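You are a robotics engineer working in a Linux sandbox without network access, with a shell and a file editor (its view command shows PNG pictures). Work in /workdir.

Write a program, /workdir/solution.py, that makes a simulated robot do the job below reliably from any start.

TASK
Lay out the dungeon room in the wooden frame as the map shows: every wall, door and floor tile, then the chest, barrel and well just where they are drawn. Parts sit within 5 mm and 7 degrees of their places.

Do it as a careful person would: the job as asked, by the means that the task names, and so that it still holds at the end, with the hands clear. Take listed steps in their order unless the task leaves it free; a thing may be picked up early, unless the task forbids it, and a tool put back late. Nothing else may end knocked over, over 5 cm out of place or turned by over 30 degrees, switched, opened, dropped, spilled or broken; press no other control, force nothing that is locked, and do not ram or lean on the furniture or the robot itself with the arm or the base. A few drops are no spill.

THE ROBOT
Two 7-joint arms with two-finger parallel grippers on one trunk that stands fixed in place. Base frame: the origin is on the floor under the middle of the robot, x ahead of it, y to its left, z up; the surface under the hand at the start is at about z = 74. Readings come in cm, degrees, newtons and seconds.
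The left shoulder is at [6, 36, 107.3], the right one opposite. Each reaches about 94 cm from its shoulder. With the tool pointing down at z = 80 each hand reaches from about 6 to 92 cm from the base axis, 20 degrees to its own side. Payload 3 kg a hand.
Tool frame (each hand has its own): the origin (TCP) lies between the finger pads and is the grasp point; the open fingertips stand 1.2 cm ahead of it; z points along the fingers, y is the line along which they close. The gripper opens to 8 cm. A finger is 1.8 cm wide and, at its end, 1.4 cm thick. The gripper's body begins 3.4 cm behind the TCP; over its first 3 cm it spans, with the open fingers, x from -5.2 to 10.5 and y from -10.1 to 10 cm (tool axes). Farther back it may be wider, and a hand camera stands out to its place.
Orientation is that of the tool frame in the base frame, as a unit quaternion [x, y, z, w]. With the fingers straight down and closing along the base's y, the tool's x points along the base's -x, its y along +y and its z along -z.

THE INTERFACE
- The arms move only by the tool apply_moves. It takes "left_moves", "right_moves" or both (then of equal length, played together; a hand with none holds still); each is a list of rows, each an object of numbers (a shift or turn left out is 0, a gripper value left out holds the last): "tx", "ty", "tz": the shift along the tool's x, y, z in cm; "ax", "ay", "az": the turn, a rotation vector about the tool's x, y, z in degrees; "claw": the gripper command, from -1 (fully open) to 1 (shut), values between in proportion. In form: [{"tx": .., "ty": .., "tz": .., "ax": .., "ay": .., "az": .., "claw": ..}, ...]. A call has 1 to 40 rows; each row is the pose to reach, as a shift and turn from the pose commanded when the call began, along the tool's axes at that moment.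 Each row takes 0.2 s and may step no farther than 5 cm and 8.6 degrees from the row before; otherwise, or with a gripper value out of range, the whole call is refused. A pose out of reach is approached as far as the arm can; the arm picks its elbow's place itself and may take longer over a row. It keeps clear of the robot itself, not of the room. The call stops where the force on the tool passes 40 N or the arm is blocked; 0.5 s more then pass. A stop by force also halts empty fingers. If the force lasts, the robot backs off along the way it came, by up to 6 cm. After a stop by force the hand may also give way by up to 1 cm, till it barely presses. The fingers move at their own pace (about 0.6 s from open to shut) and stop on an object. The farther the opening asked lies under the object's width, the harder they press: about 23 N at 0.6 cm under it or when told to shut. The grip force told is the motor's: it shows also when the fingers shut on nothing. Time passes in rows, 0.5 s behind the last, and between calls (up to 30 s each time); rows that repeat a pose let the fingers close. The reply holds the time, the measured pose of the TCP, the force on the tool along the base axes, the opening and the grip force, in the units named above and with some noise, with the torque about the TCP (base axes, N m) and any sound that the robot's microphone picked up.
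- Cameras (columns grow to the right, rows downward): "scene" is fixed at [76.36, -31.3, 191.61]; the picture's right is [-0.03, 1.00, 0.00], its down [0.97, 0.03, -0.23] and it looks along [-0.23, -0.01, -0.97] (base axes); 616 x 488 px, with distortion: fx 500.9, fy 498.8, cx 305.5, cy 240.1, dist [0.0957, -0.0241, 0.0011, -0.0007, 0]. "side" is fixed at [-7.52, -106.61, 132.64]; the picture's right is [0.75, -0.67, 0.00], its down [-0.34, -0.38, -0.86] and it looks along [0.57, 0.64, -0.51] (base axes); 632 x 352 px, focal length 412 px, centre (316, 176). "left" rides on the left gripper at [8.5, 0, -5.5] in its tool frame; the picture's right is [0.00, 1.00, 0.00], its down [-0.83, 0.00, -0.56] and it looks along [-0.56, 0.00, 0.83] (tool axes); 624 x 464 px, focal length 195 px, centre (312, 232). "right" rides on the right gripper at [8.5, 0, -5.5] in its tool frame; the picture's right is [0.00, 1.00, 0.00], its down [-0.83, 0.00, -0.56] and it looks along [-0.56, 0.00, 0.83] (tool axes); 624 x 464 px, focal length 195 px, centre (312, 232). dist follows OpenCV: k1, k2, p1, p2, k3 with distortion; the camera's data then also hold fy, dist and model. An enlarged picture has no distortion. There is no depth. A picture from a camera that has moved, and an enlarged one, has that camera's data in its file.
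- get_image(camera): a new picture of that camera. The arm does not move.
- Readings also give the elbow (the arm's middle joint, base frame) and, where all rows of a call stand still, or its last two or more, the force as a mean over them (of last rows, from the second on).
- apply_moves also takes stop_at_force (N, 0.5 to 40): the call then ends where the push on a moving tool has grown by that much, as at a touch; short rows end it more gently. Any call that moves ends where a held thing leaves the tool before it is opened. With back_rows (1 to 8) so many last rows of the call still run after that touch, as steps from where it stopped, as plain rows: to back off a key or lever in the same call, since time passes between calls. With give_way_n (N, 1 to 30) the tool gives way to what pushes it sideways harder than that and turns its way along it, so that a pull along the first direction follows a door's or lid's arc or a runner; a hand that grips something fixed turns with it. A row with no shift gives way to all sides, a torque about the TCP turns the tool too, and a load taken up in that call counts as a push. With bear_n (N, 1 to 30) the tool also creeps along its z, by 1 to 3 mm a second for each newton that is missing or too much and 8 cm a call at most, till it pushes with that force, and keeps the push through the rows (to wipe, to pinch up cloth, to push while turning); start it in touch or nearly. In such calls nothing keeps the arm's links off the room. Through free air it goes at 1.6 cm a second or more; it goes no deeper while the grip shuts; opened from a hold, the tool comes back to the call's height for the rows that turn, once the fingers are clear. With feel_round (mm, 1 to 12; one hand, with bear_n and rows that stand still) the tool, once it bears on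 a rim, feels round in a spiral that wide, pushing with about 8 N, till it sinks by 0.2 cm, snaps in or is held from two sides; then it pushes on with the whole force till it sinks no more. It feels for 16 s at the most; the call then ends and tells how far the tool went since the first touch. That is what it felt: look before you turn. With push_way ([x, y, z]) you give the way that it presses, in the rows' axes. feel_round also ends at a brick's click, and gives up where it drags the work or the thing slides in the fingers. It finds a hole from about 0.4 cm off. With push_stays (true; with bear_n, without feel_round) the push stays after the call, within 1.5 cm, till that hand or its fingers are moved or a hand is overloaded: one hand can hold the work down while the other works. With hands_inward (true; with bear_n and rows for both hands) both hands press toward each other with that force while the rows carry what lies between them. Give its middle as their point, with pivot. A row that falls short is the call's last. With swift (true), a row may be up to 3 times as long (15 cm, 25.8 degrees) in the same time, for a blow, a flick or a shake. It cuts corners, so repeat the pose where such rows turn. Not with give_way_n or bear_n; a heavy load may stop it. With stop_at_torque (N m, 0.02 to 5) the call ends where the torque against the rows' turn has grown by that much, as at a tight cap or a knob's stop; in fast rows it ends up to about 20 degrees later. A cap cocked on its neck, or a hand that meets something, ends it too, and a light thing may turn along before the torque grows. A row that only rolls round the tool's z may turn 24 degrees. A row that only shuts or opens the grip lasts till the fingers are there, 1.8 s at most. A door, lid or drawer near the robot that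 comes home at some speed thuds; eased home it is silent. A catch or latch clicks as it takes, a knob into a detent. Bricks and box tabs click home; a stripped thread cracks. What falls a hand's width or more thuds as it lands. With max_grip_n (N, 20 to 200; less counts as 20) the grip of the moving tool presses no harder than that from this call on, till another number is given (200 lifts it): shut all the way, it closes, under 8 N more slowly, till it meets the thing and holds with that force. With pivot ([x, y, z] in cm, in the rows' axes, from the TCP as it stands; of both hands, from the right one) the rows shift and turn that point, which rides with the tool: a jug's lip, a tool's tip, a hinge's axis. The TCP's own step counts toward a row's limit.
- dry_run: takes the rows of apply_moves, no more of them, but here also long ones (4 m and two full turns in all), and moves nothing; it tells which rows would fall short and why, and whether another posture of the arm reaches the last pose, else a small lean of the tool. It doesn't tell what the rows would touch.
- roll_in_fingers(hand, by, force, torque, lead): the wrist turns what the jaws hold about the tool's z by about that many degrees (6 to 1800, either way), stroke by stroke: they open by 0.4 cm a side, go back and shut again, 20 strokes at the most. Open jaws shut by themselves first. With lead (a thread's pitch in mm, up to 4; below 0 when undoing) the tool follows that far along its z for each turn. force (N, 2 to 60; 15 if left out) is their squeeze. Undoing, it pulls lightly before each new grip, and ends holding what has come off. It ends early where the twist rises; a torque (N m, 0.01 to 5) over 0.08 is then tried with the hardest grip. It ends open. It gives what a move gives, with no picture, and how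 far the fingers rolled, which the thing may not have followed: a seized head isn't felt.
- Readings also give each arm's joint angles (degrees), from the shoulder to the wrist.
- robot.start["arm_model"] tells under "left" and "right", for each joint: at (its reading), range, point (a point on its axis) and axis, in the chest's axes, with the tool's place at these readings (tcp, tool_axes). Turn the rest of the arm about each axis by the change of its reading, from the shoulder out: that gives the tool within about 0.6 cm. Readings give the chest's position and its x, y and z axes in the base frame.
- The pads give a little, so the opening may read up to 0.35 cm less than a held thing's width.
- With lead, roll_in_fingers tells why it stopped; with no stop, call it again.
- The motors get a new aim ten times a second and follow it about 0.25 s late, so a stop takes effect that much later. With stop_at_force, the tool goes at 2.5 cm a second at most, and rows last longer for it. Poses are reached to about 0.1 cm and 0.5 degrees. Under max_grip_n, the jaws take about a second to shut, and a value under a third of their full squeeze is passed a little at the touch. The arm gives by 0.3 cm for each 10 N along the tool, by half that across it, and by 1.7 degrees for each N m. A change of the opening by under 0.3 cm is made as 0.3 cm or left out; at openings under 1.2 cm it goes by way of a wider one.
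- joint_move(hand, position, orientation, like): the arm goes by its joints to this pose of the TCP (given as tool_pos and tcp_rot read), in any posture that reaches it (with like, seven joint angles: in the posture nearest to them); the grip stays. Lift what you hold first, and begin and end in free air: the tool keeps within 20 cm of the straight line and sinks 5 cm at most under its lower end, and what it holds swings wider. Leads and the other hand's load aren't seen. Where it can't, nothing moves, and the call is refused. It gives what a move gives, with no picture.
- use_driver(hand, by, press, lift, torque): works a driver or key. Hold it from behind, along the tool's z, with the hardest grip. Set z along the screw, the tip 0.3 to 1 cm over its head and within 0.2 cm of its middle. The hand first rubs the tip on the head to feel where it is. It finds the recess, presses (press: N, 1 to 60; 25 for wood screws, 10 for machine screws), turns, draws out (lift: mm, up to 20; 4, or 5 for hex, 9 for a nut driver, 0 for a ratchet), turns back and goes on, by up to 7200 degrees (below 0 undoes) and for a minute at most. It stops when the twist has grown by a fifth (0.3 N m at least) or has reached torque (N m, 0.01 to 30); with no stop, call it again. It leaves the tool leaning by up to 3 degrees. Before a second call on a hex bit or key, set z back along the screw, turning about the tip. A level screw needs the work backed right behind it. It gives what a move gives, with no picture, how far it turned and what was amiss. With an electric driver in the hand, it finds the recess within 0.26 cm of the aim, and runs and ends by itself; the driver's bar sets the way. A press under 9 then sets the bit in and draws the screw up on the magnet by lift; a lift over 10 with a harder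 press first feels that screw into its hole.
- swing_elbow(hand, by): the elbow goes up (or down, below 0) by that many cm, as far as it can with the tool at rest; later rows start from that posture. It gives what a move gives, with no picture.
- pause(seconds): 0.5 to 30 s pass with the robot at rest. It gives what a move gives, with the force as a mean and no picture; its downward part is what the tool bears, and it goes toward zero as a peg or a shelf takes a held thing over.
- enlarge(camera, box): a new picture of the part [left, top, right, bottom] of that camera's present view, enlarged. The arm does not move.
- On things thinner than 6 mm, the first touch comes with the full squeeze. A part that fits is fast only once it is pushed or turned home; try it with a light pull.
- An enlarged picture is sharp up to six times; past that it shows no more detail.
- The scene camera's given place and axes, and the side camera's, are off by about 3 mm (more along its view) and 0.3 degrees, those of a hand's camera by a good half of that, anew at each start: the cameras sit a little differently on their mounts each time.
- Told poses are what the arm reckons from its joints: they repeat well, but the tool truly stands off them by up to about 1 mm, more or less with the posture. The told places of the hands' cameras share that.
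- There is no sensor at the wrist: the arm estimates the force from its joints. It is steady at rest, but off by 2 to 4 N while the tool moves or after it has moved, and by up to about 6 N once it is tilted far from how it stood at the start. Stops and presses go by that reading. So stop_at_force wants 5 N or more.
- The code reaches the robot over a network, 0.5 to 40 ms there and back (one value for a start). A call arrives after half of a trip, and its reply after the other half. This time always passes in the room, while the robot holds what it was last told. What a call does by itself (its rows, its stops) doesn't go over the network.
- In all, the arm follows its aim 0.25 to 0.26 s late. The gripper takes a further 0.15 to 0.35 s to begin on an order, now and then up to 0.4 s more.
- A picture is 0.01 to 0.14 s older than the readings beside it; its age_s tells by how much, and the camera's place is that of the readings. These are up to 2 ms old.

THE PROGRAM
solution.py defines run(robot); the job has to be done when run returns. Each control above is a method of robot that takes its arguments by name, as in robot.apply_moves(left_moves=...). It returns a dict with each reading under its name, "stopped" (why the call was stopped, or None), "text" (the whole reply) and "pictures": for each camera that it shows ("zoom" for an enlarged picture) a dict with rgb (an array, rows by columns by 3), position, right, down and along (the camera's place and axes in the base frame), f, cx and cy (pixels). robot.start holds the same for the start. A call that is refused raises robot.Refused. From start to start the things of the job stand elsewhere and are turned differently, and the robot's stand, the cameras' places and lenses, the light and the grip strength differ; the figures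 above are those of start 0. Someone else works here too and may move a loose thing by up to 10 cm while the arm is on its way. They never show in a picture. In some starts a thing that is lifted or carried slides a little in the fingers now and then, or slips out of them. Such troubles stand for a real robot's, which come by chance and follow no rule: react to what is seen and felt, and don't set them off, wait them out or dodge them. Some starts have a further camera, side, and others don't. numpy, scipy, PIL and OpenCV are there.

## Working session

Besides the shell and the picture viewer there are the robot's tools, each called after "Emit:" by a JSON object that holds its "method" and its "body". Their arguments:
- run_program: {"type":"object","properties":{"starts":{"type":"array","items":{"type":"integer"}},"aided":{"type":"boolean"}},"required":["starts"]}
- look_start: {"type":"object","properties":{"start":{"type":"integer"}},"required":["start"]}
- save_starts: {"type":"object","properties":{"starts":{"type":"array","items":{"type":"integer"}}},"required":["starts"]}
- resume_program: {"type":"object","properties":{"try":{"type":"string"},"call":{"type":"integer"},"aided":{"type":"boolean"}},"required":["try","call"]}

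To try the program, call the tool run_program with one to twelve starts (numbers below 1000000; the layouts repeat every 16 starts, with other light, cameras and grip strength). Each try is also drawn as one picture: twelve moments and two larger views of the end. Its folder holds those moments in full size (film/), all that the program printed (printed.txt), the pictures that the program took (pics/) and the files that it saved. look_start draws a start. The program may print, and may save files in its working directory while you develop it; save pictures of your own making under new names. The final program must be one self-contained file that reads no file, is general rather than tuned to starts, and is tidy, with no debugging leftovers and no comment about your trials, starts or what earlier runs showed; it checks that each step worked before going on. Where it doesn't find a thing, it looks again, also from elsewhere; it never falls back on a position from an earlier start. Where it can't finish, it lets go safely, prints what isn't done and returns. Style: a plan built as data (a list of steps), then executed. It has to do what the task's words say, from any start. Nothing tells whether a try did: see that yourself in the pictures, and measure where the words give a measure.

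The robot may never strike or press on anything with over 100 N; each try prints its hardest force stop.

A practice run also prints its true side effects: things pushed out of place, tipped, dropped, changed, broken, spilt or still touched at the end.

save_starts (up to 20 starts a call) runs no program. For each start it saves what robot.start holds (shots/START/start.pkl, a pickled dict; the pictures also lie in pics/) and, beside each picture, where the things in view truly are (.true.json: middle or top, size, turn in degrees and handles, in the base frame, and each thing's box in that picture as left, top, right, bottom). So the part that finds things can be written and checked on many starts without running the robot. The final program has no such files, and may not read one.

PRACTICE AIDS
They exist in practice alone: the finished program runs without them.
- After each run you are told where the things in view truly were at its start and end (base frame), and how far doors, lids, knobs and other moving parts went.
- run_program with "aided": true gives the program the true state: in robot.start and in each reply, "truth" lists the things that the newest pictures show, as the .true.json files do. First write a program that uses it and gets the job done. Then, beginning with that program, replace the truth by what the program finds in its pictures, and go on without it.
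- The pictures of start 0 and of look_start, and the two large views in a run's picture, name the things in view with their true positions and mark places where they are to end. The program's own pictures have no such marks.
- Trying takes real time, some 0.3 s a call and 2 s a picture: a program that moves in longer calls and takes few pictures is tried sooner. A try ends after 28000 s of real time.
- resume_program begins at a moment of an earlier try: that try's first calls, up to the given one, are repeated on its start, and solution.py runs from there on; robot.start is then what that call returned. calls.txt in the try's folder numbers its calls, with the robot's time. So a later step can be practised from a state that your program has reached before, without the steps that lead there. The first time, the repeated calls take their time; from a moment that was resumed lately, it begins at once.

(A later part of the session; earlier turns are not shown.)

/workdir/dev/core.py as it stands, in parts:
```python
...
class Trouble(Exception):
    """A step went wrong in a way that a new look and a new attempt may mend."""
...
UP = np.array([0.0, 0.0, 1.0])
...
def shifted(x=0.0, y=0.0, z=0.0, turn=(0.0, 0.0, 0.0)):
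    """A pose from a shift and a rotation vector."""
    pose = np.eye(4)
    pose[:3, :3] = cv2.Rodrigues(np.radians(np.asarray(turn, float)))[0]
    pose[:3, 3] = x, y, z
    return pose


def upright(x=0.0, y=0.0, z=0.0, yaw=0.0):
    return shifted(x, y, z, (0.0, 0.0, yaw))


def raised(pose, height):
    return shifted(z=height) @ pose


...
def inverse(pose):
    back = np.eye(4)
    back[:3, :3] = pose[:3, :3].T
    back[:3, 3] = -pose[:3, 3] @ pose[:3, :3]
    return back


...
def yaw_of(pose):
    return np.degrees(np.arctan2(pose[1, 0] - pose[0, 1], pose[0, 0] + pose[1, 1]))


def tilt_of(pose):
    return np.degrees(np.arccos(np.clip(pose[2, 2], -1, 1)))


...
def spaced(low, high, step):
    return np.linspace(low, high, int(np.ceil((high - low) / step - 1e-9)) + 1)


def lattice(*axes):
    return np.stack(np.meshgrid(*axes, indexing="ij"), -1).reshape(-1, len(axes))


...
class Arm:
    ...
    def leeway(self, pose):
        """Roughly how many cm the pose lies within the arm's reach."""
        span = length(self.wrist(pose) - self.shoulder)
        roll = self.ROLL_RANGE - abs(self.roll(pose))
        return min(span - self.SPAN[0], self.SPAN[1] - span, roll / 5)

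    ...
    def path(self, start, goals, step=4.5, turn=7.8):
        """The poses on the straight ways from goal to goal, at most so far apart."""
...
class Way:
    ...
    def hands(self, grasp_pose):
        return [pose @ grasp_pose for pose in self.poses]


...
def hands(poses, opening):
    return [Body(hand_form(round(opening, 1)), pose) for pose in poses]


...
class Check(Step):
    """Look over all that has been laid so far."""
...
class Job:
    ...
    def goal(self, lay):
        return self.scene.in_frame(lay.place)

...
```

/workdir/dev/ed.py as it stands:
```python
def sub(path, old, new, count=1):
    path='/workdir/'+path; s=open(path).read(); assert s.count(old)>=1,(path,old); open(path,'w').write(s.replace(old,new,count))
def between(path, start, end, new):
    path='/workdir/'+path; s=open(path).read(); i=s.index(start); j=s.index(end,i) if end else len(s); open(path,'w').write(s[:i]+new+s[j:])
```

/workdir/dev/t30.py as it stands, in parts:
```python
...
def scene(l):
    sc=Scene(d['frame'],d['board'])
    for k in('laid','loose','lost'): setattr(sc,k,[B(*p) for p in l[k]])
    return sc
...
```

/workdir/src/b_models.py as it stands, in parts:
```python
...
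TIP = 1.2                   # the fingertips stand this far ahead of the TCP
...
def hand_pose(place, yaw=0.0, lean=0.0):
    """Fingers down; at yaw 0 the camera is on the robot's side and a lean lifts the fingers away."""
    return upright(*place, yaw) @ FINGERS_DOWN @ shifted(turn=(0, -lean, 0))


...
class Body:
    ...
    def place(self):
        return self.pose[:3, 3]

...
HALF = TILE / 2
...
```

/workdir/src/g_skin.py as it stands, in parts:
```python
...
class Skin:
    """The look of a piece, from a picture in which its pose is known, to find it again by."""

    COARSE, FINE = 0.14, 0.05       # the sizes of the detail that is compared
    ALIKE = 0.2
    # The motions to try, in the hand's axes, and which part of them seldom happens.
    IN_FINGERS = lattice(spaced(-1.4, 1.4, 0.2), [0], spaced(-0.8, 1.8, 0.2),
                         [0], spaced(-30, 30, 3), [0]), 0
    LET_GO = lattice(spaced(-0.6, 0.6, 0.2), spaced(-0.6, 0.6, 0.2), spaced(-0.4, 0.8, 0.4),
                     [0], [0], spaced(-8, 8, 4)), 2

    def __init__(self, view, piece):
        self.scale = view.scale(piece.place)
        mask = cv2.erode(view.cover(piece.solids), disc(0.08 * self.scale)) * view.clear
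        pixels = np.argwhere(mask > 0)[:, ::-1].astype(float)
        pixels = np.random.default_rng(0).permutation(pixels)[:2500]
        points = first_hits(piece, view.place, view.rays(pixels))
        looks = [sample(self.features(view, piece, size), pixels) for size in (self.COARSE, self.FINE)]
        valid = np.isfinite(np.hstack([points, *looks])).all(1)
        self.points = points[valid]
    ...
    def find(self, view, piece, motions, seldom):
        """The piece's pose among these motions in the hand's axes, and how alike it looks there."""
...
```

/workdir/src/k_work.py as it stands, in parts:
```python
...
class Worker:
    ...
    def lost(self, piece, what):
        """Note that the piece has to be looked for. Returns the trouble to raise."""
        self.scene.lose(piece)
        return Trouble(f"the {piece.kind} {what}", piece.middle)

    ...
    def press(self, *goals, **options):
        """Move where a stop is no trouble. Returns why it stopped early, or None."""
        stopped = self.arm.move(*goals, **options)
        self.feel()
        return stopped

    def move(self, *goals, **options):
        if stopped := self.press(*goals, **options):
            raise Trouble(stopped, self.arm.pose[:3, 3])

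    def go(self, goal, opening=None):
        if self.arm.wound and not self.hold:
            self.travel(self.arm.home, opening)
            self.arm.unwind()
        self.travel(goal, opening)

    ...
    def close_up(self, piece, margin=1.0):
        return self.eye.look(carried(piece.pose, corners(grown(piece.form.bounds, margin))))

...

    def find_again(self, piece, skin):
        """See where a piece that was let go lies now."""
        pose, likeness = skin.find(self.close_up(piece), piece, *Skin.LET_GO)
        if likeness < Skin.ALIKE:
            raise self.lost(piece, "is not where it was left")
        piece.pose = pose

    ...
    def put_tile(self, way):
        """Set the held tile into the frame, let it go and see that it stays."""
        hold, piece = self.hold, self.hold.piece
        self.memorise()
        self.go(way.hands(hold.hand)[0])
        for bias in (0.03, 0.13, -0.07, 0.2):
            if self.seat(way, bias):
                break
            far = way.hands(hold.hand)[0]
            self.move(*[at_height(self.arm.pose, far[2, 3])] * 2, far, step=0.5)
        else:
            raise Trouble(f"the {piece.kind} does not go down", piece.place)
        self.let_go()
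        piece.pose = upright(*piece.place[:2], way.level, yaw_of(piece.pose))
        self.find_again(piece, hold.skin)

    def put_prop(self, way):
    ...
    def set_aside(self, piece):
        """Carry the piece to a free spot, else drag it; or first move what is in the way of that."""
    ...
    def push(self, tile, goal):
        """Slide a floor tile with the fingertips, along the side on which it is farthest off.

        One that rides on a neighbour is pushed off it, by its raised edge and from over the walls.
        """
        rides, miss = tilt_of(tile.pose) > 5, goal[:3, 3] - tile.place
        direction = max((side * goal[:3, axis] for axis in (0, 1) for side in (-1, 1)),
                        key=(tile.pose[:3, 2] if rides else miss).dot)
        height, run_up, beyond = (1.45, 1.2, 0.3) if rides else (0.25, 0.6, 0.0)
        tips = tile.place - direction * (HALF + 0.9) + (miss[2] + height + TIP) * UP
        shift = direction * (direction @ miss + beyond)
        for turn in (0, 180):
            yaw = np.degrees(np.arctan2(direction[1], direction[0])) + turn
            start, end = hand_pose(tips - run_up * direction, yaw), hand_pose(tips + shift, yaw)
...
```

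```bash
cd /workdir && cat src/a_base.py src/g_stereo.py; cat dev/wrap.py dev/resume.py dev/mk.sh dev/ed.py
```

```text
"""Lay out the dungeon room in the wooden frame as the map shows it.

The right hand does the work and its camera does the looking. The program measures the frame,
reads the map, builds a list of steps from it and executes them, checking each one by sight.
Lengths are in cm, angles in degrees, poses are 4 x 4 matrices in the base frame.
"""

import itertools
from collections import Counter
from contextlib import suppress
from copy import copy
from dataclasses import dataclass, field
from functools import cached_property, lru_cache
from operator import attrgetter, itemgetter

import cv2
import numpy as np
from scipy.ndimage import gaussian_filter1d, grey_closing, maximum_filter1d
from scipy.optimize import least_squares
from scipy.sparse import coo_matrix
from scipy.sparse.csgraph import dijkstra
from scipy.spatial import ConvexHull, KDTree
from scipy.spatial.transform import Rotation


class Trouble(Exception):
    """A step went wrong in a way that a new look and a new attempt may mend."""

    def __init__(self, reason, place=None):
        super().__init__(reason)
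        self.place = place      # where things may no longer be as they are thought to be


class Stuck(Exception):
    """The job cannot go on."""


# ---------------------------------------------------------------------------- geometry

UP = np.array([0.0, 0.0, 1.0])
first_item = itemgetter(0)


def shifted(x=0.0, y=0.0, z=0.0, turn=(0.0, 0.0, 0.0)):
    """A pose from a shift and a rotation vector."""
    pose = np.eye(4)
    pose[:3, :3] = cv2.Rodrigues(np.radians(np.asarray(turn, float)))[0]
    pose[:3, 3] = x, y, z
    return pose


def upright(x=0.0, y=0.0, z=0.0, yaw=0.0):
    return shifted(x, y, z, (0.0, 0.0, yaw))


def raised(pose, height):
    return shifted(z=height) @ pose


def at_height(pose, z):
    return raised(pose, z - pose[2, 3])


def about(point, motion):
    """The motion, made about a point instead of the origin."""
    return shifted(*point) @ motion @ shifted(*np.negative(point))


def inverse(pose):
    back = np.eye(4)
    back[:3, :3] = pose[:3, :3].T
    back[:3, 3] = -pose[:3, 3] @ pose[:3, :3]
    return back


def carried(pose, points):
    return np.asarray(points) @ pose[:3, :3].T + pose[:3, 3]


def turn_of(pose):
    return Rotation.from_matrix(pose[:3, :3]).as_rotvec(degrees=True)


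def yaw_of(pose):
    return np.degrees(np.arctan2(pose[1, 0] - pose[0, 1], pose[0, 0] + pose[1, 1]))


def tilt_of(pose):
    return np.degrees(np.arccos(np.clip(pose[2, 2], -1, 1)))


def wrapped(angle, period=360.0):
    return (angle + period / 2) % period - period / 2


def length(vector):
    return np.linalg.norm(vector, axis=-1)


def unit(vector):
    return vector / (length(vector)[..., None] + 1e-12)


def spaced(low, high, step):
    return np.linspace(low, high, int(np.ceil((high - low) / step - 1e-9)) + 1)


def lattice(*axes):
    return np.stack(np.meshgrid(*axes, indexing="ij"), -1).reshape(-1, len(axes))


def box(xs, ys, zs):
    """A box as its lowest and its highest corner."""
    return np.array([sorted(xs), sorted(ys), sorted(zs)], float).T


def corners(block, bevel=0.0):
    """The vertices of a box whose edges are bevelled."""
    if not bevel:
        return lattice(*block.T)
    insets = [np.outer([1, -1], 1 - axis) * bevel for axis in np.eye(3)]
    return np.vstack([lattice(*(block + inset).T) for inset in insets])


def surface(block, step, faces=1):
    """Points on a box that lie on at least so many of its faces: 2 gives its edges."""
    points = lattice(*(spaced(low, high, step) for low, high in block.T))
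    return points[(np.isclose(points, block[0]) | np.isclose(points, block[1])).sum(1) >= faces]


def grown(block, margin):
    return block + np.array([[-margin], [margin]])


def gaps_to_boxes(points, blocks):
    """The distance from each point to the nearest box; negative inside."""
    beyond = np.maximum(blocks[:, None, 0] - points, points - blocks[:, None, 1])
    return (length(np.maximum(beyond, 0)) + np.minimum(beyond.max(-1), 0)).min(0)


def joined(lists):
    return list(itertools.chain.from_iterable(lists))


def spread_out(places, merits, apart, count):
    """The indices of the best places, no two of them nearer than apart."""
    merits, best = np.array(merits, float), []
    while len(best) < count and merits.max(initial=-np.inf) > -np.inf:
        best.append(merits.argmax())
        merits[length(places - places[best[-1]]) < apart] = -np.inf
    return best


def revolved(profile):
    angles = np.radians(np.arange(0, 360, 15))
    return np.array([(r * np.cos(a), r * np.sin(a), z) for r, z in profile for a in angles])



# ---------------------------------------------------------------------------- finding a lost piece

def grain(view):
    """The picture's fine texture at an even contrast; nan behind the hand."""
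    grey = view.logs.mean(0)
    detail = grey - blurred(grey, 3.0)
    return np.where(view.clear > 0, detail / np.sqrt(blurred(detail ** 2, 3.0) + 0.02 ** 2), np.nan)


def heights_seen(views, table):
    """For each pixel of the first view, the height at which the others show the same; else nan."""
    first, *others = views
    grains = [grain(view) for view in views]
    quad = np.float32(lattice((0, first.size[0]), (0, first.size[1] / 2)))
    levels = table + np.arange(-0.45, 9.5, 0.15)
    costs = []
    for level in levels:
        unlike = []
        for view, texture in zip(others, grains[1:]):
            warp = cv2.getPerspectiveTransform(quad, np.float32(view.project(first.on_level(quad, level))))
            warped = cv2.warpPerspective(texture, warp, tuple(first.size.tolist()), borderValue=np.nan,
                                         flags=cv2.INTER_LINEAR | cv2.WARP_INVERSE_MAP)
            unlike.append(blurred(np.fmin((warped - grains[0]) ** 2, 2.0), 2.2)[::2, ::2])
        costs.append(sum(unlike) - np.max(unlike, axis=0))       # one view may be blocked
    costs = np.array(costs)
    best = costs[1:-1].argmin(0) + 1
    below, least, above = (np.take_along_axis(costs, best[None] + k, 0)[0] for k in (-1, 0, 1))
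    rival = np.where(np.abs(np.arange(len(levels))[:, None, None] - best) > 4, costs, np.inf).min(0)
    heights = levels[best] + 0.075 * (below - above) / np.maximum(below - 2 * least + above, 1e-6)
    sure = (least < 0.6) & (least < 0.62 * rival - 0.02) & (least <= np.minimum(below, above))
    return np.where(sure, heights, np.nan).astype(np.float32)


FACING = 0.6     # points are matched to faces that are near them and turned to the camera


@lru_cache
def face_tree(form):
    points, normals = form.faces
    return KDTree(np.hstack([points, FACING * normals]))


class Relief:
    """What sets of pictures from nearby places show: points on things, and free space before them."""

    def __init__(self, table):
        self.table, self.views, self.heights = table, [], []
        self.points, self.sights = np.empty((0, 3)), np.empty((0, 3))

    def add(self, views):
        view, heights = views[0], heights_seen(views, self.table)
        heights[((view.evidence < 0) & (view.clear > 0))[::2, ::2]] = self.table
        self.views.append(view)
        self.heights.append(heights)
        high = (heights > self.table + 0.35).astype(np.uint8)
        pixels = np.argwhere(high & (cv2.boxFilter(high, -1, (3, 3), normalize=False) > 4))
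        points = view.on_level(2.0 * pixels[:, ::-1], heights[tuple(pixels.T)][:, None])
        points = np.vstack([self.points, points[length(points - view.place) < 38]])
        sights = np.vstack([self.sights, unit(view.place - points[len(self.points):])])
        keep = np.unique(np.round(points / GRAIN), axis=0, return_index=True)[1]
        self.points, self.sights = points[keep], sights[keep]

    def heaps(self, size, bodies, place, count):
        """The densest heaps of points near the place that lie on none of the bodies."""
        free = length((self.points - place)[:, :2]) < 24
        for body in bodies:
            free &= body.gaps_to(self.points) > (1.5 if body.form is MAP else 0.35)
        free = np.flatnonzero(free)
        for _ in range(count):
            if len(free) < 20:
                break
            points = self.points[free]
            crowds = KDTree(points).query_ball_point(points[::3], 1.5, return_length=True)
            middle = points[3 * crowds.argmax()]
            for _ in range(3):
                inside = length((points - middle)[:, :2]) < size
                middle = np.percentile(points[inside], (3, 97), axis=0).mean(0)
            yield free[inside]
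            free = free[~inside]

    def seen_through(self, body):
        """How many points of the body's surface lie where the views show free space."""
        points, normals = body.form.faces
        points = carried(body.pose, points - 0.35 * normals)
        through = [sample(heights, view.project(points) / 2, np.nan) < points[:, 2] - 0.45
                   for view, heights in zip(self.views, self.heights)]
        return np.any(through, axis=0).sum()

    def contradicts(self, body):
        return self.seen_through(body) > 0.08 * len(body.form.faces[0])

    def aligned(self, body, chosen, reaches):
        """The body moved so that its surface lies on the chosen points."""
        points, normals = body.form.faces
        tree, pose = face_tree(body.form), body.pose
        for reach in reaches:
            local = carried(inverse(pose), self.points[chosen])
            nearest = tree.query(np.hstack([local, FACING * self.sights[chosen] @ pose[:3, :3]]))[1]
            offsets = local - points[nearest]
            weights = 1 / (1 + (length(offsets) / reach) ** 2)
            rows, sides = [], []
            for weight, normal in [(1.0, normals[nearest])] + [(0.25, axis) for axis in np.eye(3)]:
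                normal = weight * weights[:, None] * normal
                rows.append(np.hstack([normal, np.cross(local, normal)]))
                sides.append((offsets * normal).sum(1))
            step = np.linalg.lstsq(np.vstack(rows), np.concatenate(sides), rcond=1e-3)[0]
            pose = pose @ shifted(*step[:3], np.degrees(step[3:]))
        return Body(body.form, pose, body.kind)

    def merit(self, body, chosen, others):
        """The number of chosen points that the body accounts for, less what speaks against it."""
        fits = np.exp(-(body.form.gaps(carried(inverse(body.pose), self.points[chosen])) / 0.2) ** 2)
        inner = carried(body.pose, body.form.probes)
        sunk = (inner[:, 2] < self.table) | np.any([other.gaps_to(inner) < 0 for other in others], 0)
        return fits.sum() - self.seen_through(body) - sunk.mean() * len(body.form.faces[0])

    def guesses(self, piece, others, place):
        """Poses, any way up, in which the piece accounts for a heap; each with that heap."""
        rough = []
        for heap in self.heaps(0.8 * piece.form.reach + 0.7, others, place, 3):
            low, high = np.percentile(self.points[heap], (3, 97), axis=0)
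            for rest, yaw in itertools.product(piece.form.rests, range(0, 360, 30)):
                guess = Body(piece.form, upright(yaw=yaw) @ rest, piece.kind)
                shift = (low + high - guess.edges.min(0) - guess.edges.max(0)) / 2
                guess.pose = shifted(*shift[:2], high[2] - guess.edges[:, 2].max()) @ guess.pose
                guess = self.aligned(guess, heap[::len(heap) // 200 + 1], (2, 2, 1, 1, 0.5, 0.5))
                rough.append((self.merit(guess, heap, others), guess, heap))
        return [(self.aligned(guess, heap, [0.5] * 4 + [0.25] * 8), heap)
                for _, guess, heap in sorted(rough, key=first_item)[-12:]]

    def right_way_up(self, piece):
        """The piece's pose, turned over if it is much alike at both ends and the colours say so."""
        if piece.form not in (FLAT, WELL):
            return piece.pose
        top, votes = piece.form.bounds[1, 2], 0.1 * piece.pose[2, 2]
        for view, (z, side) in itertools.product(self.views, ((top - 0.1, 1), (0.0, -1))):
            patch = carried(piece.pose, lattice(spaced(-0.4, 0.4, 0.2), spaced(-0.4, 0.4, 0.2), [z]))
            pixels = view.project(patch)
            facing = side * unit(view.place - patch[0]) @ piece.pose[:3, 2]
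            if facing > 0.3 and sample(view.clear, pixels).min() > 0.9:
                warmth = np.median(sample(view.logs[0] - view.logs[2], pixels))
                water_or_stone = warmth < (-0.45 if piece.form is WELL else 0.3)
                votes += side * facing * (1 if water_or_stone else -1)
        return piece.pose if votes > 0 else piece.pose @ about((0, 0, top / 2), shifted(turn=(180, 0, 0)))


# ---- development logging (not part of the final program)
import pickle, time, traceback, io, base64, zlib
np.set_printoptions(suppress=True, linewidth=200, precision=2)
_out=open('log.txt','w'); _log=[]; _S={'n':0,'clock':0,'calls':0}; _snaps=[]; _RESUME=None
def P(*a): print(f"[{_S['clock']:.0f} p{_S['n']-1}]",*a,file=_out,flush=True)
def _p(T): return np.r_[T[:3,3],turn_of(T)].round(2)
def _q(T): return f'({T[0,3]:.1f},{T[1,3]:.1f},{T[2,3]:.1f} y{yaw_of(T):.0f} t{tilt_of(T):.0f})'
def _wrap(cls,name,after=None,before=None):
    f=getattr(cls,name)
    def g(*a,**k):
        if before: before(*a,**k)
        t=time.time(); r=f(*a,**k)
        if after: after(r,time.time()-t,*a,**k)
        return r
    setattr(cls,name,g)
def _note(r,t,arm,reply):
    _S['clock']=reply.get('clock',0); _S['reply']=reply
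    if r: P('  STOP',r[:110],arm.pose[:3,3],reply.get(arm.hand+'_ft_force'),arm.opening)
    if 'sound' in reply.get('text','') or 'thud' in reply.get('text',''): P('  SOUND',[l for l in reply['text'].split('\n') if 'sound' in l or 'thud' in l])
_wrap(Arm,'note',_note)
def _look(v,t,eye,*a):
    v.n=_S['n']; _S['n']+=1
    _log.append(dict(tag='view',n=v.n,opening=v.opening,pic=dict(rgb=cv2.imencode('.png',v.rgb.astype(np.uint8))[1],f=v.focal,cx=v.centre[0]+.5,cy=v.centre[1]+.5,right=v.told[:3,0],down=v.told[:3,1],along=v.told[:3,2],position=v.told[:3,3])))
_wrap(Eye,'look',_look)
def _mv(r,t,arm,*g,**k):
    if r=='the hand fell short': P('  SHORT',_p(g[-1]),_p(arm.pose),_S['reply'].get(arm.hand+'_joint angles'),_S['reply']['text'][:200])
_wrap(Arm,'move',_mv)
_wrap(Arm,'grip',lambda r,t,arm,o:P('  grip',round(o,2),'->',arm.opening,_S['reply'].get(arm.hand+'_finger_force'),_S['reply'].get(arm.hand+'_ft_force')))
_wrap(Arm,'reaches',lambda r,t,arm,*g:r or P('  dry run refuses',g[-1][:3,3],arm.angles(g[-1]),round(arm.leeway(g[-1]),1),'from',arm.pose[:3,3],arm.angles(arm.pose),_S['dry'][:400]))
def _state(sc): return dict(laid=[(p.kind,p.pose) for p in sc.laid],loose=[(p.kind,p.pose) for p in sc.loose],lost=[(p.kind,p.pose) for p in sc.lost])
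def _rec(r,t,sc,views):
    P(f'recognise {t:.0f}s',len(sc.loose),' '.join(f'{p.kind}{"?"*int(p.doubtful)}({p.place[0]:.1f},{p.place[1]:.1f},{yaw_of(p.pose):.0f}{"T"*int(tilt_of(p.pose)>5)})' for p in sc.loose))
    _log.append(dict(tag='survey',views=[v.n for v in views],**_state(sc)))
_wrap(Scene,'recognise',_rec)
def _rev0(sc,relief,place):
    _S['rev']={p:p.pose for p in sc.laid+sc.loose+sc.lost}
    _log.append(dict(tag='revise',views=[v.n for v in relief.views],place=place,**_state(sc)))
    P('  through',[(p.kind,round(relief.seen_through(p)/len(p.form.faces[0]),3)) for p in sc.laid+sc.loose if relief.seen_through(p)>0.03*len(p.form.faces[0])])
_wrap(Scene,'revise',lambda r,t,sc,rel,pl:P(f' REVISE {t:.0f}s at',pl.round(1),[v.n for v in rel.views],[f'{p.kind}{_q(w)}->{_q(p.pose)}' for p,w in _S['rev'].items() if p.pose is not w],'lost',[p.kind for p in sc.lost]),_rev0)
def _fit(r,t,sc,p,views,*o):
    if len(views)==1 and o[:1]!=((0.25,0.15),):
        d=inverse(_S['was'])@p.pose; P(f'  fit {r:.2f} moved',_p(d)[[0,1,5]]); _log.append(dict(tag='fit',view=views[0].n,kind=p.kind,was=_S['was'],pose=p.pose,loose=[(q.kind,q.pose) for q in sc.besides(p)],laid=[(q.kind,q.pose) for q in sc.laid]))
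_wrap(Scene,'fit',_fit,lambda sc,p,*a:_S.update(was=p.pose))
_wrap(Skin,'__init__',lambda r,t,s,v,p:setattr(s,'ref',(v.n,p.pose)))
def _find(r,t,s,v,p,m,*a,**k):
    P(f'  skin {r[1]:.2f} in hand axes',_p(inverse(v.hand)@r[0]@inverse(p.pose)@v.hand),'at',_p(inverse(_S['job'].scene.frame.pose)@r[0]))
    _log.append(dict(tag='skin',ref=s.ref,view=v.n,kind=p.kind,was=p.pose,pose=r[0],like=r[1],held=m is Skin.IN_FINGERS[0]))
_wrap(Skin,'find',_find)
def _co(w,m):
    a=w.arm; P(' MOVE',m.piece.kind,_q(m.piece.pose),'hand',a.angles(m.piece.pose@m.grasp.pose).round(),'->',_q(m.way.poses[-1]),a.angles(m.way.poses[-1]@m.grasp.pose).round(),f'w{m.grasp.width:.2f} c{m.grasp.cost:.1f} s{m.grasp.skew},{m.grasp.sweep} way{m.way.cost:.1f}','' if m.way.precise else 'ASIDE')
_wrap(Worker,'carry_out',None,_co)
_wrap(Worker,'seat',lambda r,t,j,way,*a:P('  seat',r,_p(inverse(way.poses[-1])@j.hold.piece.pose),_S['reply'].get('right_ft_force')))
for _n in ('recover','survey','tidy','lay','push','keep_in_reach','check'):
    _wrap(Job,_n,None,lambda j,s:P('STEP',f"#{len(_snaps)-1}",s,'j',np.round(j.worker.arm.joints[:3]),'off',j.worker.arm.offset))
_wrap(Arm,'unwind',lambda r,t,a:P('  UNWOUND',a.joints),lambda a:P('  UNWIND',a.joints))
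_wrap(Planner,'drag',lambda r,t,p,b:P('  DRAG',b.kind,round(t),r and (p.arm.angles(r.hand),r.shift,p.arm.leeway(r.hand),[b.kind for b in r.blockers])))
_wrap(Scene,'search_by_colour',lambda r,t,s,p,*a:P('  colour',p.kind,round(r[0],2),r[1] is not None and _q(r[1])))
def _cf(r,t,c,pose,*a):
    if len(c.views)==1: P('  colour fit',round(r[0],2),_p(inverse(pose)@r[1])); _log.append(dict(tag='colour',view=c.views[0][0].n,form=[k for k,f in FORMS.items() if f is c.prop_form][0],was=pose,pose=r[1]))
_wrap(Colours,'fitted',_cf)
def _ov(r,t,c,pose,views):
    if views is c.views: P('  colour in hand',round(r,2)); _log.append(dict(tag='colour',view=c.views[0][0].n,form=[k for k,f in FORMS.items() if f is c.prop_form][0],was=pose,pose=pose))
_wrap(Colours,'overlap',_ov)
class _Pk(pickle.Pickler):
    def persistent_id(self,o):
        if isinstance(o,(Form,type)):
            for k,v in globals().items():
                if v is o and not k.startswith('_') and (isinstance(o,Form) or o.__module__==Job.__module__): return k
class _Up(pickle.Unpickler):
    def persistent_load(self,k): return globals()[k]
def _snap(job):
    _S['job']=job; w=job.worker; f=io.BytesIO()
    _Pk(f).dump(dict(job={k:v for k,v in vars(job).items() if k not in('worker','actions')},setbacks=w.planner.setbacks,hold=w.hold,shoulder=w.arm.shoulder,eye=dict(mount=w.eye.mount,correction=w.eye.correction,whole=dict(rgb=np.zeros(w.eye.whole['rgb'].shape,np.uint8),**{k:w.eye.whole[k] for k in('f','cx','cy')}))))
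    _snaps.append((_S['calls'],_S['clock'],zlib.compress(f.getvalue())))
_wrap(Job,'execute',None,_snap)
_wrap(Job,'accept',lambda r,t,j:_snap(j))
_ti=Trouble.__init__
def _tinit(self,*a): _ti(self,*a); P('TROUBLE',*a)
Trouble.__init__=_tinit
class _Proxy:
    def __init__(s,r): s.r=r; s.start=r.start; s.Refused=r.Refused
    def __getattr__(s,n):
        def f(**k):
            try: r=getattr(s.r,n)(**k)
            except s.Refused as e: P('REFUSED',n,e); raise
            if n=='dry_run': _S['dry']=r['text']
            _S['calls']+=1
            return r
        return f
def _resumed(robot):
    d=_Up(io.BytesIO(zlib.decompress(base64.b64decode(_RESUME[1])))).load(); _S['calls']=_RESUME[0]
    arm=Arm.__new__(Arm); arm.robot,arm.hand,arm.shoulder,arm.offset=robot,'right',d['shoulder'],np.zeros(3); arm.home=hand_pose(arm.around(45,0,104)); arm.note(robot.start)
    eye=Eye.__new__(Eye); vars(eye).update(d['eye'],robot=robot,arm=arm)
    w=Worker(arm,eye,d['job']['scene']); w.planner.setbacks,w.hold=d['setbacks'],d['hold']
    job=Job(w,d['job']['plan']); vars(job).update(d['job']); job.attempts.clear(); _S['job']=job
    _hook(job)
    try: job.execute(); print('done')
    except Stuck as e: print('Stuck',e)
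    arm.move(at_height(arm.pose,90),hand_pose((45,-36,102)))
def _hook(job): pass
_run=run
def run(robot):
    t=time.time()
    try: (_resumed if _RESUME else _run)(_Proxy(robot))
    except Exception: P(traceback.format_exc()); raise
    finally:
        j=_S.get('job'); P('real time',round(time.time()-t),'peak MB',__import__('resource').getrusage(0).ru_maxrss//1024)
        if j: pickle.dump(dict(log=_log,snaps=_snaps,mount=j.worker.eye.mount,correction=j.worker.eye.correction,frame=j.scene.frame.pose,board=j.scene.board.pose,end=_state(j.scene)),open('log.pkl','wb'))
import sys,pickle,base64,subprocess,glob
run,k=sys.argv[1],int(sys.argv[2]); run=glob.glob(f'/workdir/runs/{run}*')[0]
calls,clock,blob=pickle.load(open(run+'/log.pkl','rb'))['snaps'][k]
subprocess.run('/workdir/dev/mk.sh')
with open('/workdir/solution.py','a') as f:
    f.write(f'_RESUME=({calls},{base64.b64encode(blob)!r})\n')
    if sys.argv[3:]: f.write(open(sys.argv[3]).read())
print(run,'call',calls,clock,[l for l in open(run+'/calls.txt') if l.split()[0]==str(calls)])
#!/bin/sh
cd /workdir; cat src/*.py dev/wrap.py > solution.py; cat src/*.py > dev/core.py; python -c "import ast;ast.parse(open('solution.py').read())"; wc -l dev/core.py
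def sub(path, old, new, count=1):
    path='/workdir/'+path; s=open(path).read(); assert s.count(old)>=1,(path,old); open(path,'w').write(s.replace(old,new,count))
def between(path, start, end, new):
    path='/workdir/'+path; s=open(path).read(); i=s.index(start); j=s.index(end,i) if end else len(s); open(path,'w').write(s[:i]+new+s[j:])
```

```bash
cd /workdir && cat src/b_models.py src/c_arm.py
```

```text
# ---------------------------------------------------------------------------- shapes

TIP = 1.2                   # the fingertips stand this far ahead of the TCP
WIDE_OPEN = 8.0
PLAY = 0.55                 # between an open finger and the piece
GRAIN = 0.25                # the spacing of points on surfaces
FINGERS_DOWN = shifted(turn=(0, 180, 0))


def hand_pose(place, yaw=0.0, lean=0.0):
    """Fingers down; at yaw 0 the camera is on the robot's side and a lean lifts the fingers away."""
    return upright(*place, yaw) @ FINGERS_DOWN @ shifted(turn=(0, -lean, 0))


@dataclass(eq=False)
class Grasp:
    """A way to hold a piece. To gain reach, the hand may come to it askew or off centre."""
    pose: np.ndarray        # of the hand, in the axes of the piece that it holds
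    width: float
    cost: float
    skew: float = 0.0       # the shutting fingers tip the piece by this much
    sweep: int = 0          # +1 or -1: one wide open finger draws the piece to the middle

    @property
    def square(self):
        return not (self.skew or self.sweep)

    @property
    def opening(self):
        return WIDE_OPEN if self.sweep else self.width + 2 * PLAY + abs(self.skew) / 30

    @property
    def approach(self):
        """What grasps have in common that differ only in the place of the fingertips."""
        return tuple(self.pose[:3, 1:3].round(2).flat)

    @cached_property
    def before(self):
        """The hand's pose by the piece at rest."""
        if self.square:
            return self.pose
        aside = self.sweep * ((WIDE_OPEN - self.width) / 2 - PLAY - abs(self.skew) / 60)
        pose = self.pose @ about((0, 0, TIP), shifted(turn=(self.skew, 0, 0))) @ shifted(y=aside)
        tips = carried(pose, np.vstack([corners(part) for part in finger_boxes(self.opening)]))
        return raised(pose, max(0.2 - tips[:, 2].min(), 0))


def pinch(point, closing, width, cost=0.0, depth=0.0, skews=(0,), sweeps=(0,)):
    """The grasps that close along one level direction, with the fingertips so far past a point."""
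    return [Grasp(hand_pose(point, closing + side, lean) @ shifted(z=depth - TIP), width,
                  cost + abs(skew) / 2 + 4 * abs(sweep), skew, sweep)
            for side in (-90, 90) for lean in np.arange(-52.5, 53, 7.5)
            for skew in skews for sweep in sweeps]


@dataclass(eq=False)
class Form:
    """The shape of a thing. A piece has its origin under its middle."""
    blocks: list            # boxes that enclose it
    solids: list = ()       # convex parts that make its outline in a picture
    period: float = 360     # the least turn about the vertical that leaves it alike; 0 if round
    grasps: list = ()       # for when it stands upright
    zones: list = ()        # (axis, box): parts that can be pinched along that axis, any way up
    has_top: bool = True    # whether its two ends differ

    @cached_property
    def edges(self):
        return np.vstack([surface(block, 0.6, 2) for block in self.blocks])

    @cached_property
    def shell(self):
        return np.vstack([surface(block, 0.7) for block in self.blocks])

    @cached_property
    def probes(self):
        """Points a little under its surface."""
        points = np.vstack([surface(grown(block, -0.35), 1.1) for block in self.blocks])
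        return points if self.period else points * (0.75, 0.75, 1)

    @cached_property
    def planes(self):
        return [ConvexHull(solid).equations for solid in self.solids]

    @cached_property
    def faces(self):
        """Points all over its surface, with the normals there."""
        points, normals = [], []
        for solid in self.solids:
            hull = ConvexHull(solid)
            triangles = solid[hull.simplices]
            areas = length(np.cross(*(triangles[:, 1:] - triangles[:, :1]).swapaxes(0, 1)))
            chance = np.random.default_rng(0)
            picks = chance.choice(len(areas), int(hull.area / GRAIN ** 2), p=areas / areas.sum())
            points.append((chance.dirichlet((1, 1, 1), len(picks))[..., None] * triangles[picks]).sum(1))
            normals.append(hull.equations[picks, :3])
        points, normals = np.vstack(points), np.vstack(normals)
        outer = self.gaps(points + 0.03 * normals) > 0.01
        return points[outer], normals[outer]

    @cached_property
    def rests(self):
        """The poses in which it has a face on the ground, by their tilt."""
        rests = []
        for plane in ConvexHull(self.edges).equations:
            axis = np.cross(plane[:3], -UP) + (1e-6, 0, 0)
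            rest = shifted(z=-plane[3], turn=unit(axis) * np.degrees(np.arccos(np.clip(-plane[2], -1, 1))))
            if all(rest[2, :3] @ other[2, :3] < 0.99 for other in rests):
                rests.append(rest)
        return sorted((rest for rest in rests if self.has_top or tilt_of(rest) < 100), key=tilt_of)

    @cached_property
    def middle(self):
        return self.faces[0].mean(0)

    def gaps(self, points):
        """About how far the points lie outside of it."""
        return np.min([(points @ planes[:, :3].T + planes[:, 3]).max(1) for planes in self.planes], 0)

    @cached_property
    def reach(self):
        return length(self.edges).max()

    @cached_property
    def bounds(self):
        return np.array([self.edges.min(0), self.edges.max(0)])


@dataclass(eq=False)
class Body:
    form: Form
    pose: np.ndarray
    kind: str = None
    match: float = 1.0          # the share of its outline that the survey found
    doubtful: bool = False      # another form or turn would look much the same
    inspected: bool = False     # it and its surroundings have been measured from nearby

    @property
    def place(self):
        return self.pose[:3, 3]

    @property
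    def middle(self):
        return carried(self.pose, self.form.middle)

    @property
    def edges(self):
        return carried(self.pose, self.form.edges)

    @property
    def bounds(self):
        points = np.vstack(self.solids)
        return np.array([points.min(0), points.max(0)])

    @property
    def bottom(self):
        return self.bounds[0, 2]

    @property
    def solids(self):
        return [carried(self.pose, solid) for solid in self.form.solids]

    def gaps_to(self, points):
        return gaps_to_boxes(carried(inverse(self.pose), points), np.array(self.form.blocks))

    def gap_to(self, points):
        return self.gaps_to(points).min()

    def is_at(self, pose, sideways, upward, turn):
        """Whether it is that near to the pose, or to one in which it would look the same."""
        miss = inverse(pose) @ self.pose
        yaw = wrapped(yaw_of(miss), self.form.period or 1)
        return (length(miss[:2, 3]) < sideways and abs(miss[2, 3]) < upward
                and max(abs(yaw), tilt_of(miss)) < turn)

    def touches(self, other, margin):
        if other.gap_to(self.place[None]) > self.form.reach + margin:
            return False
        if self.gap_to(other.place[None]) > other.form.reach + margin:
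            return False
        return self.gap_to(other.edges) < margin or other.gap_to(self.edges) < margin


# ---------------------------------------------------------------------------- the things

TABLE_ABOUT = 74.0
MAT_LOW, MAT_HIGH = (18.0, -100.0), (100.0, 28.0)       # where pieces may lie

CELLS = 4
CELL = 5.17                 # pitch of the frame's grid
FRAME_INNER = 10.35         # half widths of the frame; its origin is the middle of its floor
FRAME_OUTER = 11.95
FRAME_FLOOR = 0.9           # above the table
RIM = 0.6                   # above the frame's floor
WHOLE, SIDE = (-FRAME_OUTER, FRAME_OUTER), np.array([FRAME_INNER, FRAME_OUTER])
FRAME = Form([box(WHOLE, WHOLE, (-FRAME_FLOOR, 0))]
             + [box(*spans, (0, RIM)) for side in (SIDE, -SIDE)
                for spans in ((side, WHOLE), (WHOLE, side))],
             [corners(grown(box(WHOLE, WHOLE, (-FRAME_FLOOR, RIM)), 0.15))])

PLAN_SIDE = 24.1            # the square plan on the map; the map's origin is its middle
MAP_SPAN, MAP_FOOT = (-14.5, 28.1), -15.2
MAP = Form([box(MAP_SPAN, (MAP_FOOT, -MAP_FOOT), (-13.0, 0.0))],
           [np.array([(x, y, z) for x in np.add(MAP_SPAN, (-0.3, 0.3))
                      for y, z in ((-15.7, 0.3), (15.6, 0.3), (15.6, -1.0), (-5.8, -17.2))])])

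TILE = 5.08
HALF = TILE / 2
PAVING = 0.9
WALL_TOP = 5.9
WALL_MIDDLE = 1.98
WALL_THICK = 1.06
WALL_SPAN = WALL_MIDDLE + np.array([-0.5, 0.5]) * WALL_THICK

FLOOR = box((-HALF, HALF), (-HALF, HALF), (0.0, PAVING))
NORTH_WALL = box((-HALF, HALF), WALL_SPAN, (0.0, WALL_TOP))
WEST_WALL = box(-WALL_SPAN, (-HALF, HALF), (0.0, WALL_TOP))
PAVED = [corners(box((-HALF, HALF), (-HALF, HALF), (0.0, 0.25))), corners(FLOOR, 0.2)]
NORTH_STONES, WEST_STONES = corners(NORTH_WALL, 0.15), corners(WEST_WALL, 0.15)
LID = [(x, 0.85 * np.cos(a), 1.5 + 0.6 * np.sin(a))
       for x in (-1.48, 1.48) for a in np.linspace(0, np.pi, 9)]
CHEST_BOX = box((-1.48, 1.48), (-0.85, 0.85), (0, 2.1))


def plates(*blocks):
    return [(axis, block) for block in blocks for axis in range(3)]


def diameters(width, heights):
    across = box((-width / 2, width / 2), (-0.45, 0.45), heights)
    return [(0, across), (1, across[:, [1, 0, 2]])]


SMALL = {"depth": 0.53, "skews": (0, -6, 6)}
FAR = {"skews": (0, -8, 8, -15, 15, -22, 22), "sweeps": (0, -1, 1)}
FLAT = Form(
    [FLOOR], PAVED, 90,
    joined(pinch((0, along, z), 0, TILE, cost + abs(along))
           + pinch((along, 0, z), 90, TILE, cost + abs(along))
           for z, cost in ((0.2, 0), (0.42, 1), (0.65, 2), (0.85, 3))
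           for along in (0, -1, 1, -1.9, 1.9)),
    plates(FLOOR))
STRAIGHT = Form(
    [FLOOR, NORTH_WALL], PAVED + [NORTH_STONES], 360,
    joined([pinch((0, WALL_MIDDLE, 3.9), 90, WALL_THICK), pinch((0, WALL_MIDDLE, 4.2), 0, TILE, 2)]
           + [pinch((x, WALL_MIDDLE, 4.5), 90, WALL_THICK, 3, **FAR) for x in (-1.6, 1.6)]),
    plates(FLOOR, NORTH_WALL))
CORNER = Form(
    [FLOOR, NORTH_WALL, WEST_WALL], STRAIGHT.solids + [WEST_STONES], 360,
    joined(pinch((along, WALL_MIDDLE, z), 90, WALL_THICK, cost, **more)
           + pinch((-WALL_MIDDLE, -along, z), 0, WALL_THICK, cost, **more)
           for along, z, cost, more in ((0.4, 3.9, 0, {}), (1.6, 4.4, 2, FAR))),
    plates(FLOOR, NORTH_WALL, WEST_WALL))
CHEST = Form(
    [CHEST_BOX], [np.vstack([lattice(*CHEST_BOX.T[:2], (0,)), LID])], 180,
    pinch((0, 0, 1.38), 0, 2.96, **SMALL) + pinch((0, 0, 1.38), 90, 1.7, 0.5, **SMALL),
    plates(CHEST_BOX))
BARREL = Form(
    [box((-1.05, 1.05), (-1.05, 1.05), (0, 2.75))],
    [revolved([(0.8, 0), (1.01, 0.7), (1.07, 1.38), (1.01, 2.05), (0.8, 2.75)])], 0,
    joined(pinch((0, 0, 1.38), closing, 2.14, **SMALL) for closing in range(0, 180, 10)),
    diameters(2.14, (0.85, 1.9)) + [(2, box((-0.6, 0.6), (-0.6, 0.6), (0, 2.75)))], has_top=False)
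WELL = Form(
    [box((-1.6, 1.6), (-1.6, 1.6), (0, 2.0))],
    [revolved([(1.46, 0), (1.6, 0.2), (1.6, 1.8), (1.46, 2.0)])], 0,
    joined(pinch((0, 0, 1.38), closing, 3.2, **SMALL) for closing in range(0, 180, 10)),
    diameters(3.2, (0.1, 1.9)) + [(2, box((-1.2, 1.2), (-1.2, 1.2), (0, 2.0)))])
WATER = Form(WELL.blocks, [revolved([(0.98, 1.8), (0.98, 1.82)])], 0)

FORMS = {"flagstone": FLAT, "grate": FLAT, "wall": STRAIGHT, "door": STRAIGHT,
         "corner": CORNER, "door corner": CORNER, "chest": CHEST, "barrel": BARREL, "well": WELL}
PROPS = ("chest", "barrel", "well")

HAND_BODY = [box((-2.1, 2.1), (-9.4, 9.4), (-11.6, -3.4)),
             box((-2.1, 2.1), (-10.2, 10.2), (-11.6, -4.1)),
             box((7.2, 10.9), (-1.5, 1.5), (-8.5, -4.9)),
             box((2.0, 8.0), (-0.7, 0.7), (-10.0, -6.7)),
             box((-5.3, -2.1), (-2.0, 2.0), (-8.3, -4.4)),
             box((-3.0, 3.0), (-9.0, 9.0), (-15.5, -11.0)),
             box((-4.3, 4.3), (-4.3, 4.3), (-26.0, -11.0))]
# The space through which the hand's camera sees what the fingers hold.
SIGHT = Form([box((x - 0.45, x + 0.45), (0.24 * x - 2.4, 2.4 - 0.24 * x), (0.25 - 0.73 * x, 1.15 - 0.73 * x))
              for x in spaced(3.4, 8.5, 0.85)])

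PAD_STEP = 0.3
PAD = lattice(spaced(-0.75, 0.75, PAD_STEP), [0.0], spaced(-1.65, -0.15, PAD_STEP))     # from the tips


def finger_boxes(opening):
    parts = [(0.95, 0.0, 1.45, -0.65, TIP), (1.05, 0.8, 2.0, -1.5, -0.6),
             (1.1, 1.05, 2.55, -3.4, -1.5)]
    return [box((-half, half), (side * (opening / 2 + inner), side * (opening / 2 + outer)), span)
            for half, inner, outer, *span in parts for side in (-1, 1)]


@lru_cache
def hand_form(opening):
    return Form(HAND_BODY + finger_boxes(opening))


# ---------------------------------------------------------------------------- the arm

class Arm:
    """Moves one hand to poses in the base frame."""

    SPAN = (22.0, 71.7)                 # how near to the shoulder and how far the wrist can be
    WRIST_BACK, WRIST_ASIDE = 20.7, 8.8
    ROLL_MIDDLE, ROLL_RANGE = 45.0, 158.0
    EASY_POSTURE = [0, -15, 0, 140, 0, 55, 0]

    def __init__(self, robot, hand):
        self.robot, self.hand = robot, hand
        chest = np.array(robot.start["chest position"])
        self.shoulder = chest + robot.start["arm_model"][hand]["point"][1]
        self.home = hand_pose(self.around(45, 0, TABLE_ABOUT + 30))
        self.offset = np.zeros(3)       # from the tool's told place to where its camera puts it
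        self.note(robot.start)

    def note(self, reply):
        self.pose = np.eye(4)
        self.pose[:3, :3] = Rotation.from_quat(reply[self.hand + "_tcp_rot"]).as_matrix()
        self.pose[:3, 3] = reply[self.hand + "_tool_pos"] + self.offset
        self.opening = reply[self.hand + "_opening"]
        self.elbow = reply[self.hand + "_elbow"]
        self.joints = reply[self.hand + "_joint angles"]
        self.dropped = "left the tool" in (reply.get("stopped") or "")
        return reply.get("stopped")

    def agree_with(self, pose):
        self.offset += pose[:3, 3] - self.pose[:3, 3]
        self.pose = pose

    def bearing(self, place):
        return np.degrees(np.arctan2(place[1] - self.shoulder[1], place[0] - self.shoulder[0]))

    def around(self, radius, bearing, z):
        """The point at this distance and bearing from the shoulder."""
        return carried(upright(*self.shoulder[:2], z, bearing), (radius, 0.0, 0.0))

    def roll(self, pose):
        """About how far the last joint is wound from the middle of its range."""
        x, y, _ = (self.shoulder - pose[:3, 3]) @ pose[:3, :3]
        return wrapped(np.degrees(np.arctan2(y, x)) - self.ROLL_MIDDLE)

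    def yaw(self, pose):
        """The hand's yaw, counted the way that the last joint can wind to it."""
        about_there = self.bearing(pose[:3, 3]) + self.ROLL_MIDDLE + self.roll(pose)
        return about_there + wrapped(yaw_of(pose @ FINGERS_DOWN) - about_there)

    def angles(self, pose):
        """The hand's lean as a level rotation vector, and its yaw."""
        yaw = self.yaw(pose)
        return np.r_[turn_of(pose @ FINGERS_DOWN @ upright(yaw=-yaw))[:2], yaw]

    def wrist(self, pose):
        back = carried(pose, (0.0, 0.0, -self.WRIST_BACK))
        inward = self.shoulder - back
        return back + self.WRIST_ASIDE * unit(inward - pose[:3, 2] * (inward @ pose[:3, 2]))

    def leeway(self, pose):
        """Roughly how many cm the pose lies within the arm's reach."""
        span = length(self.wrist(pose) - self.shoulder)
        roll = self.ROLL_RANGE - abs(self.roll(pose))
        return min(span - self.SPAN[0], self.SPAN[1] - span, roll / 5)

    def between(self, start, goal, parts):
        """The poses at these parts of the straight way from start to goal."""
        first, last = (np.r_[pose[:3, 3], self.angles(pose)] for pose in (start, goal))
        return [shifted(x, y, z, (lean_x, lean_y, 0.0)) @ upright(yaw=yaw) @ FINGERS_DOWN
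                for x, y, z, lean_x, lean_y, yaw in first + np.outer(parts, last - first)]

    def path(self, start, goals, step=4.5, turn=7.8):
        """The poses on the straight ways from goal to goal, at most so far apart."""
        poses = []
        for start, goal in zip([start, *goals], goals):
            steps = max(length(goal[:3, 3] - start[:3, 3]) / step,
                        length(self.angles(goal) - self.angles(start)) / turn, 1)
            poses += self.between(start, goal, spaced(0, 1, 1 / steps)[1:])
        return poses

    def rows(self, poses, opening=None):
        rows, turn = [], np.zeros(3)
        for pose in poses:
            step = inverse(self.pose) @ pose
            either_way = turn_of(step) - np.outer((0, 360), unit(turn_of(step)))
            turn = either_way[length(either_way - turn).argmin()]
            rows.append(dict(zip(("tx", "ty", "tz", "ax", "ay", "az"), np.r_[step[:3, 3], turn].tolist())))
            if opening is not None:
                rows[-1]["claw"] = float(np.clip(1 - 2 * opening / WIDE_OPEN, -1, 1))
        return {self.hand + "_moves": rows}

    def reaches(self, *goals):
        """Whether the robot itself expects to get through these poses."""
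        poses = self.path(self.pose, goals, 9, 15)
        return "short" not in self.robot.dry_run(**self.rows(poses))["text"]

    def move(self, *goals, opening=None, step=4.5, **options):
        """Go through the goals. Returns why it stopped early, or None."""
        poses = self.path(self.pose, goals, step) + [goals[-1]]
        for first in range(0, len(poses), 40):
            batch = poses[first:first + 40]
            stopped = self.note(self.robot.apply_moves(**self.rows(batch, opening), **options))
            miss = inverse(batch[-1]) @ self.pose
            if stopped:
                return stopped
            if length(miss[:3, 3]) > 0.5 or length(turn_of(miss)) > 2.5:
                return "the hand fell short"
        return None

    def grip(self, opening):
        return self.note(self.robot.apply_moves(**self.rows([self.pose], opening)))

    def square_elbow(self):
        """Bring the elbow back over the arm's line if it has wandered to one side."""
        across = unit(np.cross(self.wrist(self.pose) - self.shoulder, UP))
        if abs((self.elbow - self.shoulder) @ across) > 7.0:
            self.note(self.robot.swing_elbow(hand=self.hand, by=15))

    @property
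    def wound(self):
        """Whether the joints that turn the upper arm have wound up against each other."""
        return abs(self.joints[2]) > 80

    def unwind(self):
        turn = Rotation.from_matrix(self.home[:3, :3]).as_quat()
        self.note(self.robot.joint_move(hand=self.hand, position=self.home[:3, 3].tolist(),
                                        orientation=turn.tolist(), like=self.EASY_POSTURE))
```

```bash
cd /workdir && cat > /tmp/e1.py <<'EOF'
import sys; sys.path.insert(0,'/workdir/dev')
from ed import *
sub('src/g_skin.py','''                     [0], [0], spaced(-8, 8, 4)), 2
''','''                     [0], [0], spaced(-8, 8, 4)), 2
    SLID = lattice(spaced(-0.8, 0.8, 0.2), spaced(-0.8, 0.8, 0.2), [0], [0], [0], spaced(-8, 8, 4)), 2
''')
sub('src/k_work.py','''    def find_again(self, piece, skin):
        """See where a piece that was let go lies now."""
        pose, likeness = skin.find(self.close_up(piece), piece, *Skin.LET_GO)''','''    def find_again(self, piece, skin, motions):
        """See where a piece that was let go or pushed lies now."""
        pose, likeness = skin.find(self.close_up(piece), piece, *motions)''')
sub('src/k_work.py','''        self.find_again(piece, hold.skin)
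''','''        self.find_again(piece, hold.skin, Skin.LET_GO)
''')
between('src/k_work.py','''        rides, miss = tilt_of(tile.pose) > 5''',None,'''        if not (rides := tilt_of(tile.pose) > 5):
            tile.pose = upright(*tile.place[:2], goal[2, 3], yaw_of(tile.pose))
        miss = goal[:3, 3] - tile.place
        direction = max((side * goal[:3, axis] for axis in (0, 1) for side in (-1, 1)),
                        key=(tile.pose[:3, 2] if rides else miss).dot)
        height, run_up, beyond = (1.45, 1.2, 0.3) if rides else (0.25, 0.6, 0.0)
        ahead, shift = direction * (HALF + FINGER_WIDTH / 2), direction * (direction @ miss + beyond)
        tips = tile.place - ahead + (miss[2] + height + TIP) * UP
        for turn in (0, 180):
            yaw = np.degrees(np.arctan2(direction[1], direction[0])) + turn
            start, end = hand_pose(tips - run_up * direction, yaw), hand_pose(tips + shift, yaw)
            blockers = self.scene.blockers(hands([start], 1.5), -0.1)
            if blockers is not None and self.arm.leeway(start) > 0:
                break
        else:
            raise self.lost(tile, "cannot be pushed where it lies")
        if blockers:
            return self.set_aside(blockers[0])
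        self.go(raised(start, 3.0), 1.5)
        skin = Skin(self.close_up(tile), tile)
        self.move(start, stop_at_force=10)
        self.press(end, step=0.25, stop_at_force=10)
        reached, back = self.arm.pose[:3, 3] + ahead, shifted(*-0.4 * direction) @ self.arm.pose
        self.move(back, back, raised(back, 3.0), step=1.0)
        tile.pose = shifted(*(shift - miss)[:2]) @ goal @ upright(
            yaw=90 * round(yaw_of(inverse(goal) @ tile.pose) / 90))
        if rides:
            raise Trouble(f"the {tile.kind} rode on its neighbour", tile.place)
        self.find_again(tile, skin, Skin.SLID)
        # Whatever it looks like, the tile cannot lie where the fingers have been.
        tile.pose = shifted(*direction * max(direction @ (reached - tile.place), 0)) @ tile.pose
''')
sub('src/b_models.py','''WIDE_OPEN = 8.0
''','''FINGER_WIDTH = 1.8
WIDE_OPEN = 8.0
''')
EOF
python /tmp/e1.py && cat > /tmp/hook.py <<'EOF'
def _hook(job):
    job.plan=[s for s in job.plan][:job.plan.index(Check("the floor"))+1]
EOF
python dev/resume.py 026_start70 4 /tmp/hook.py
```

```text
2559 dev/core.py
/workdir/runs/026_start70 call 108 190.8 ['108 190.8 s enlarge\n']
```

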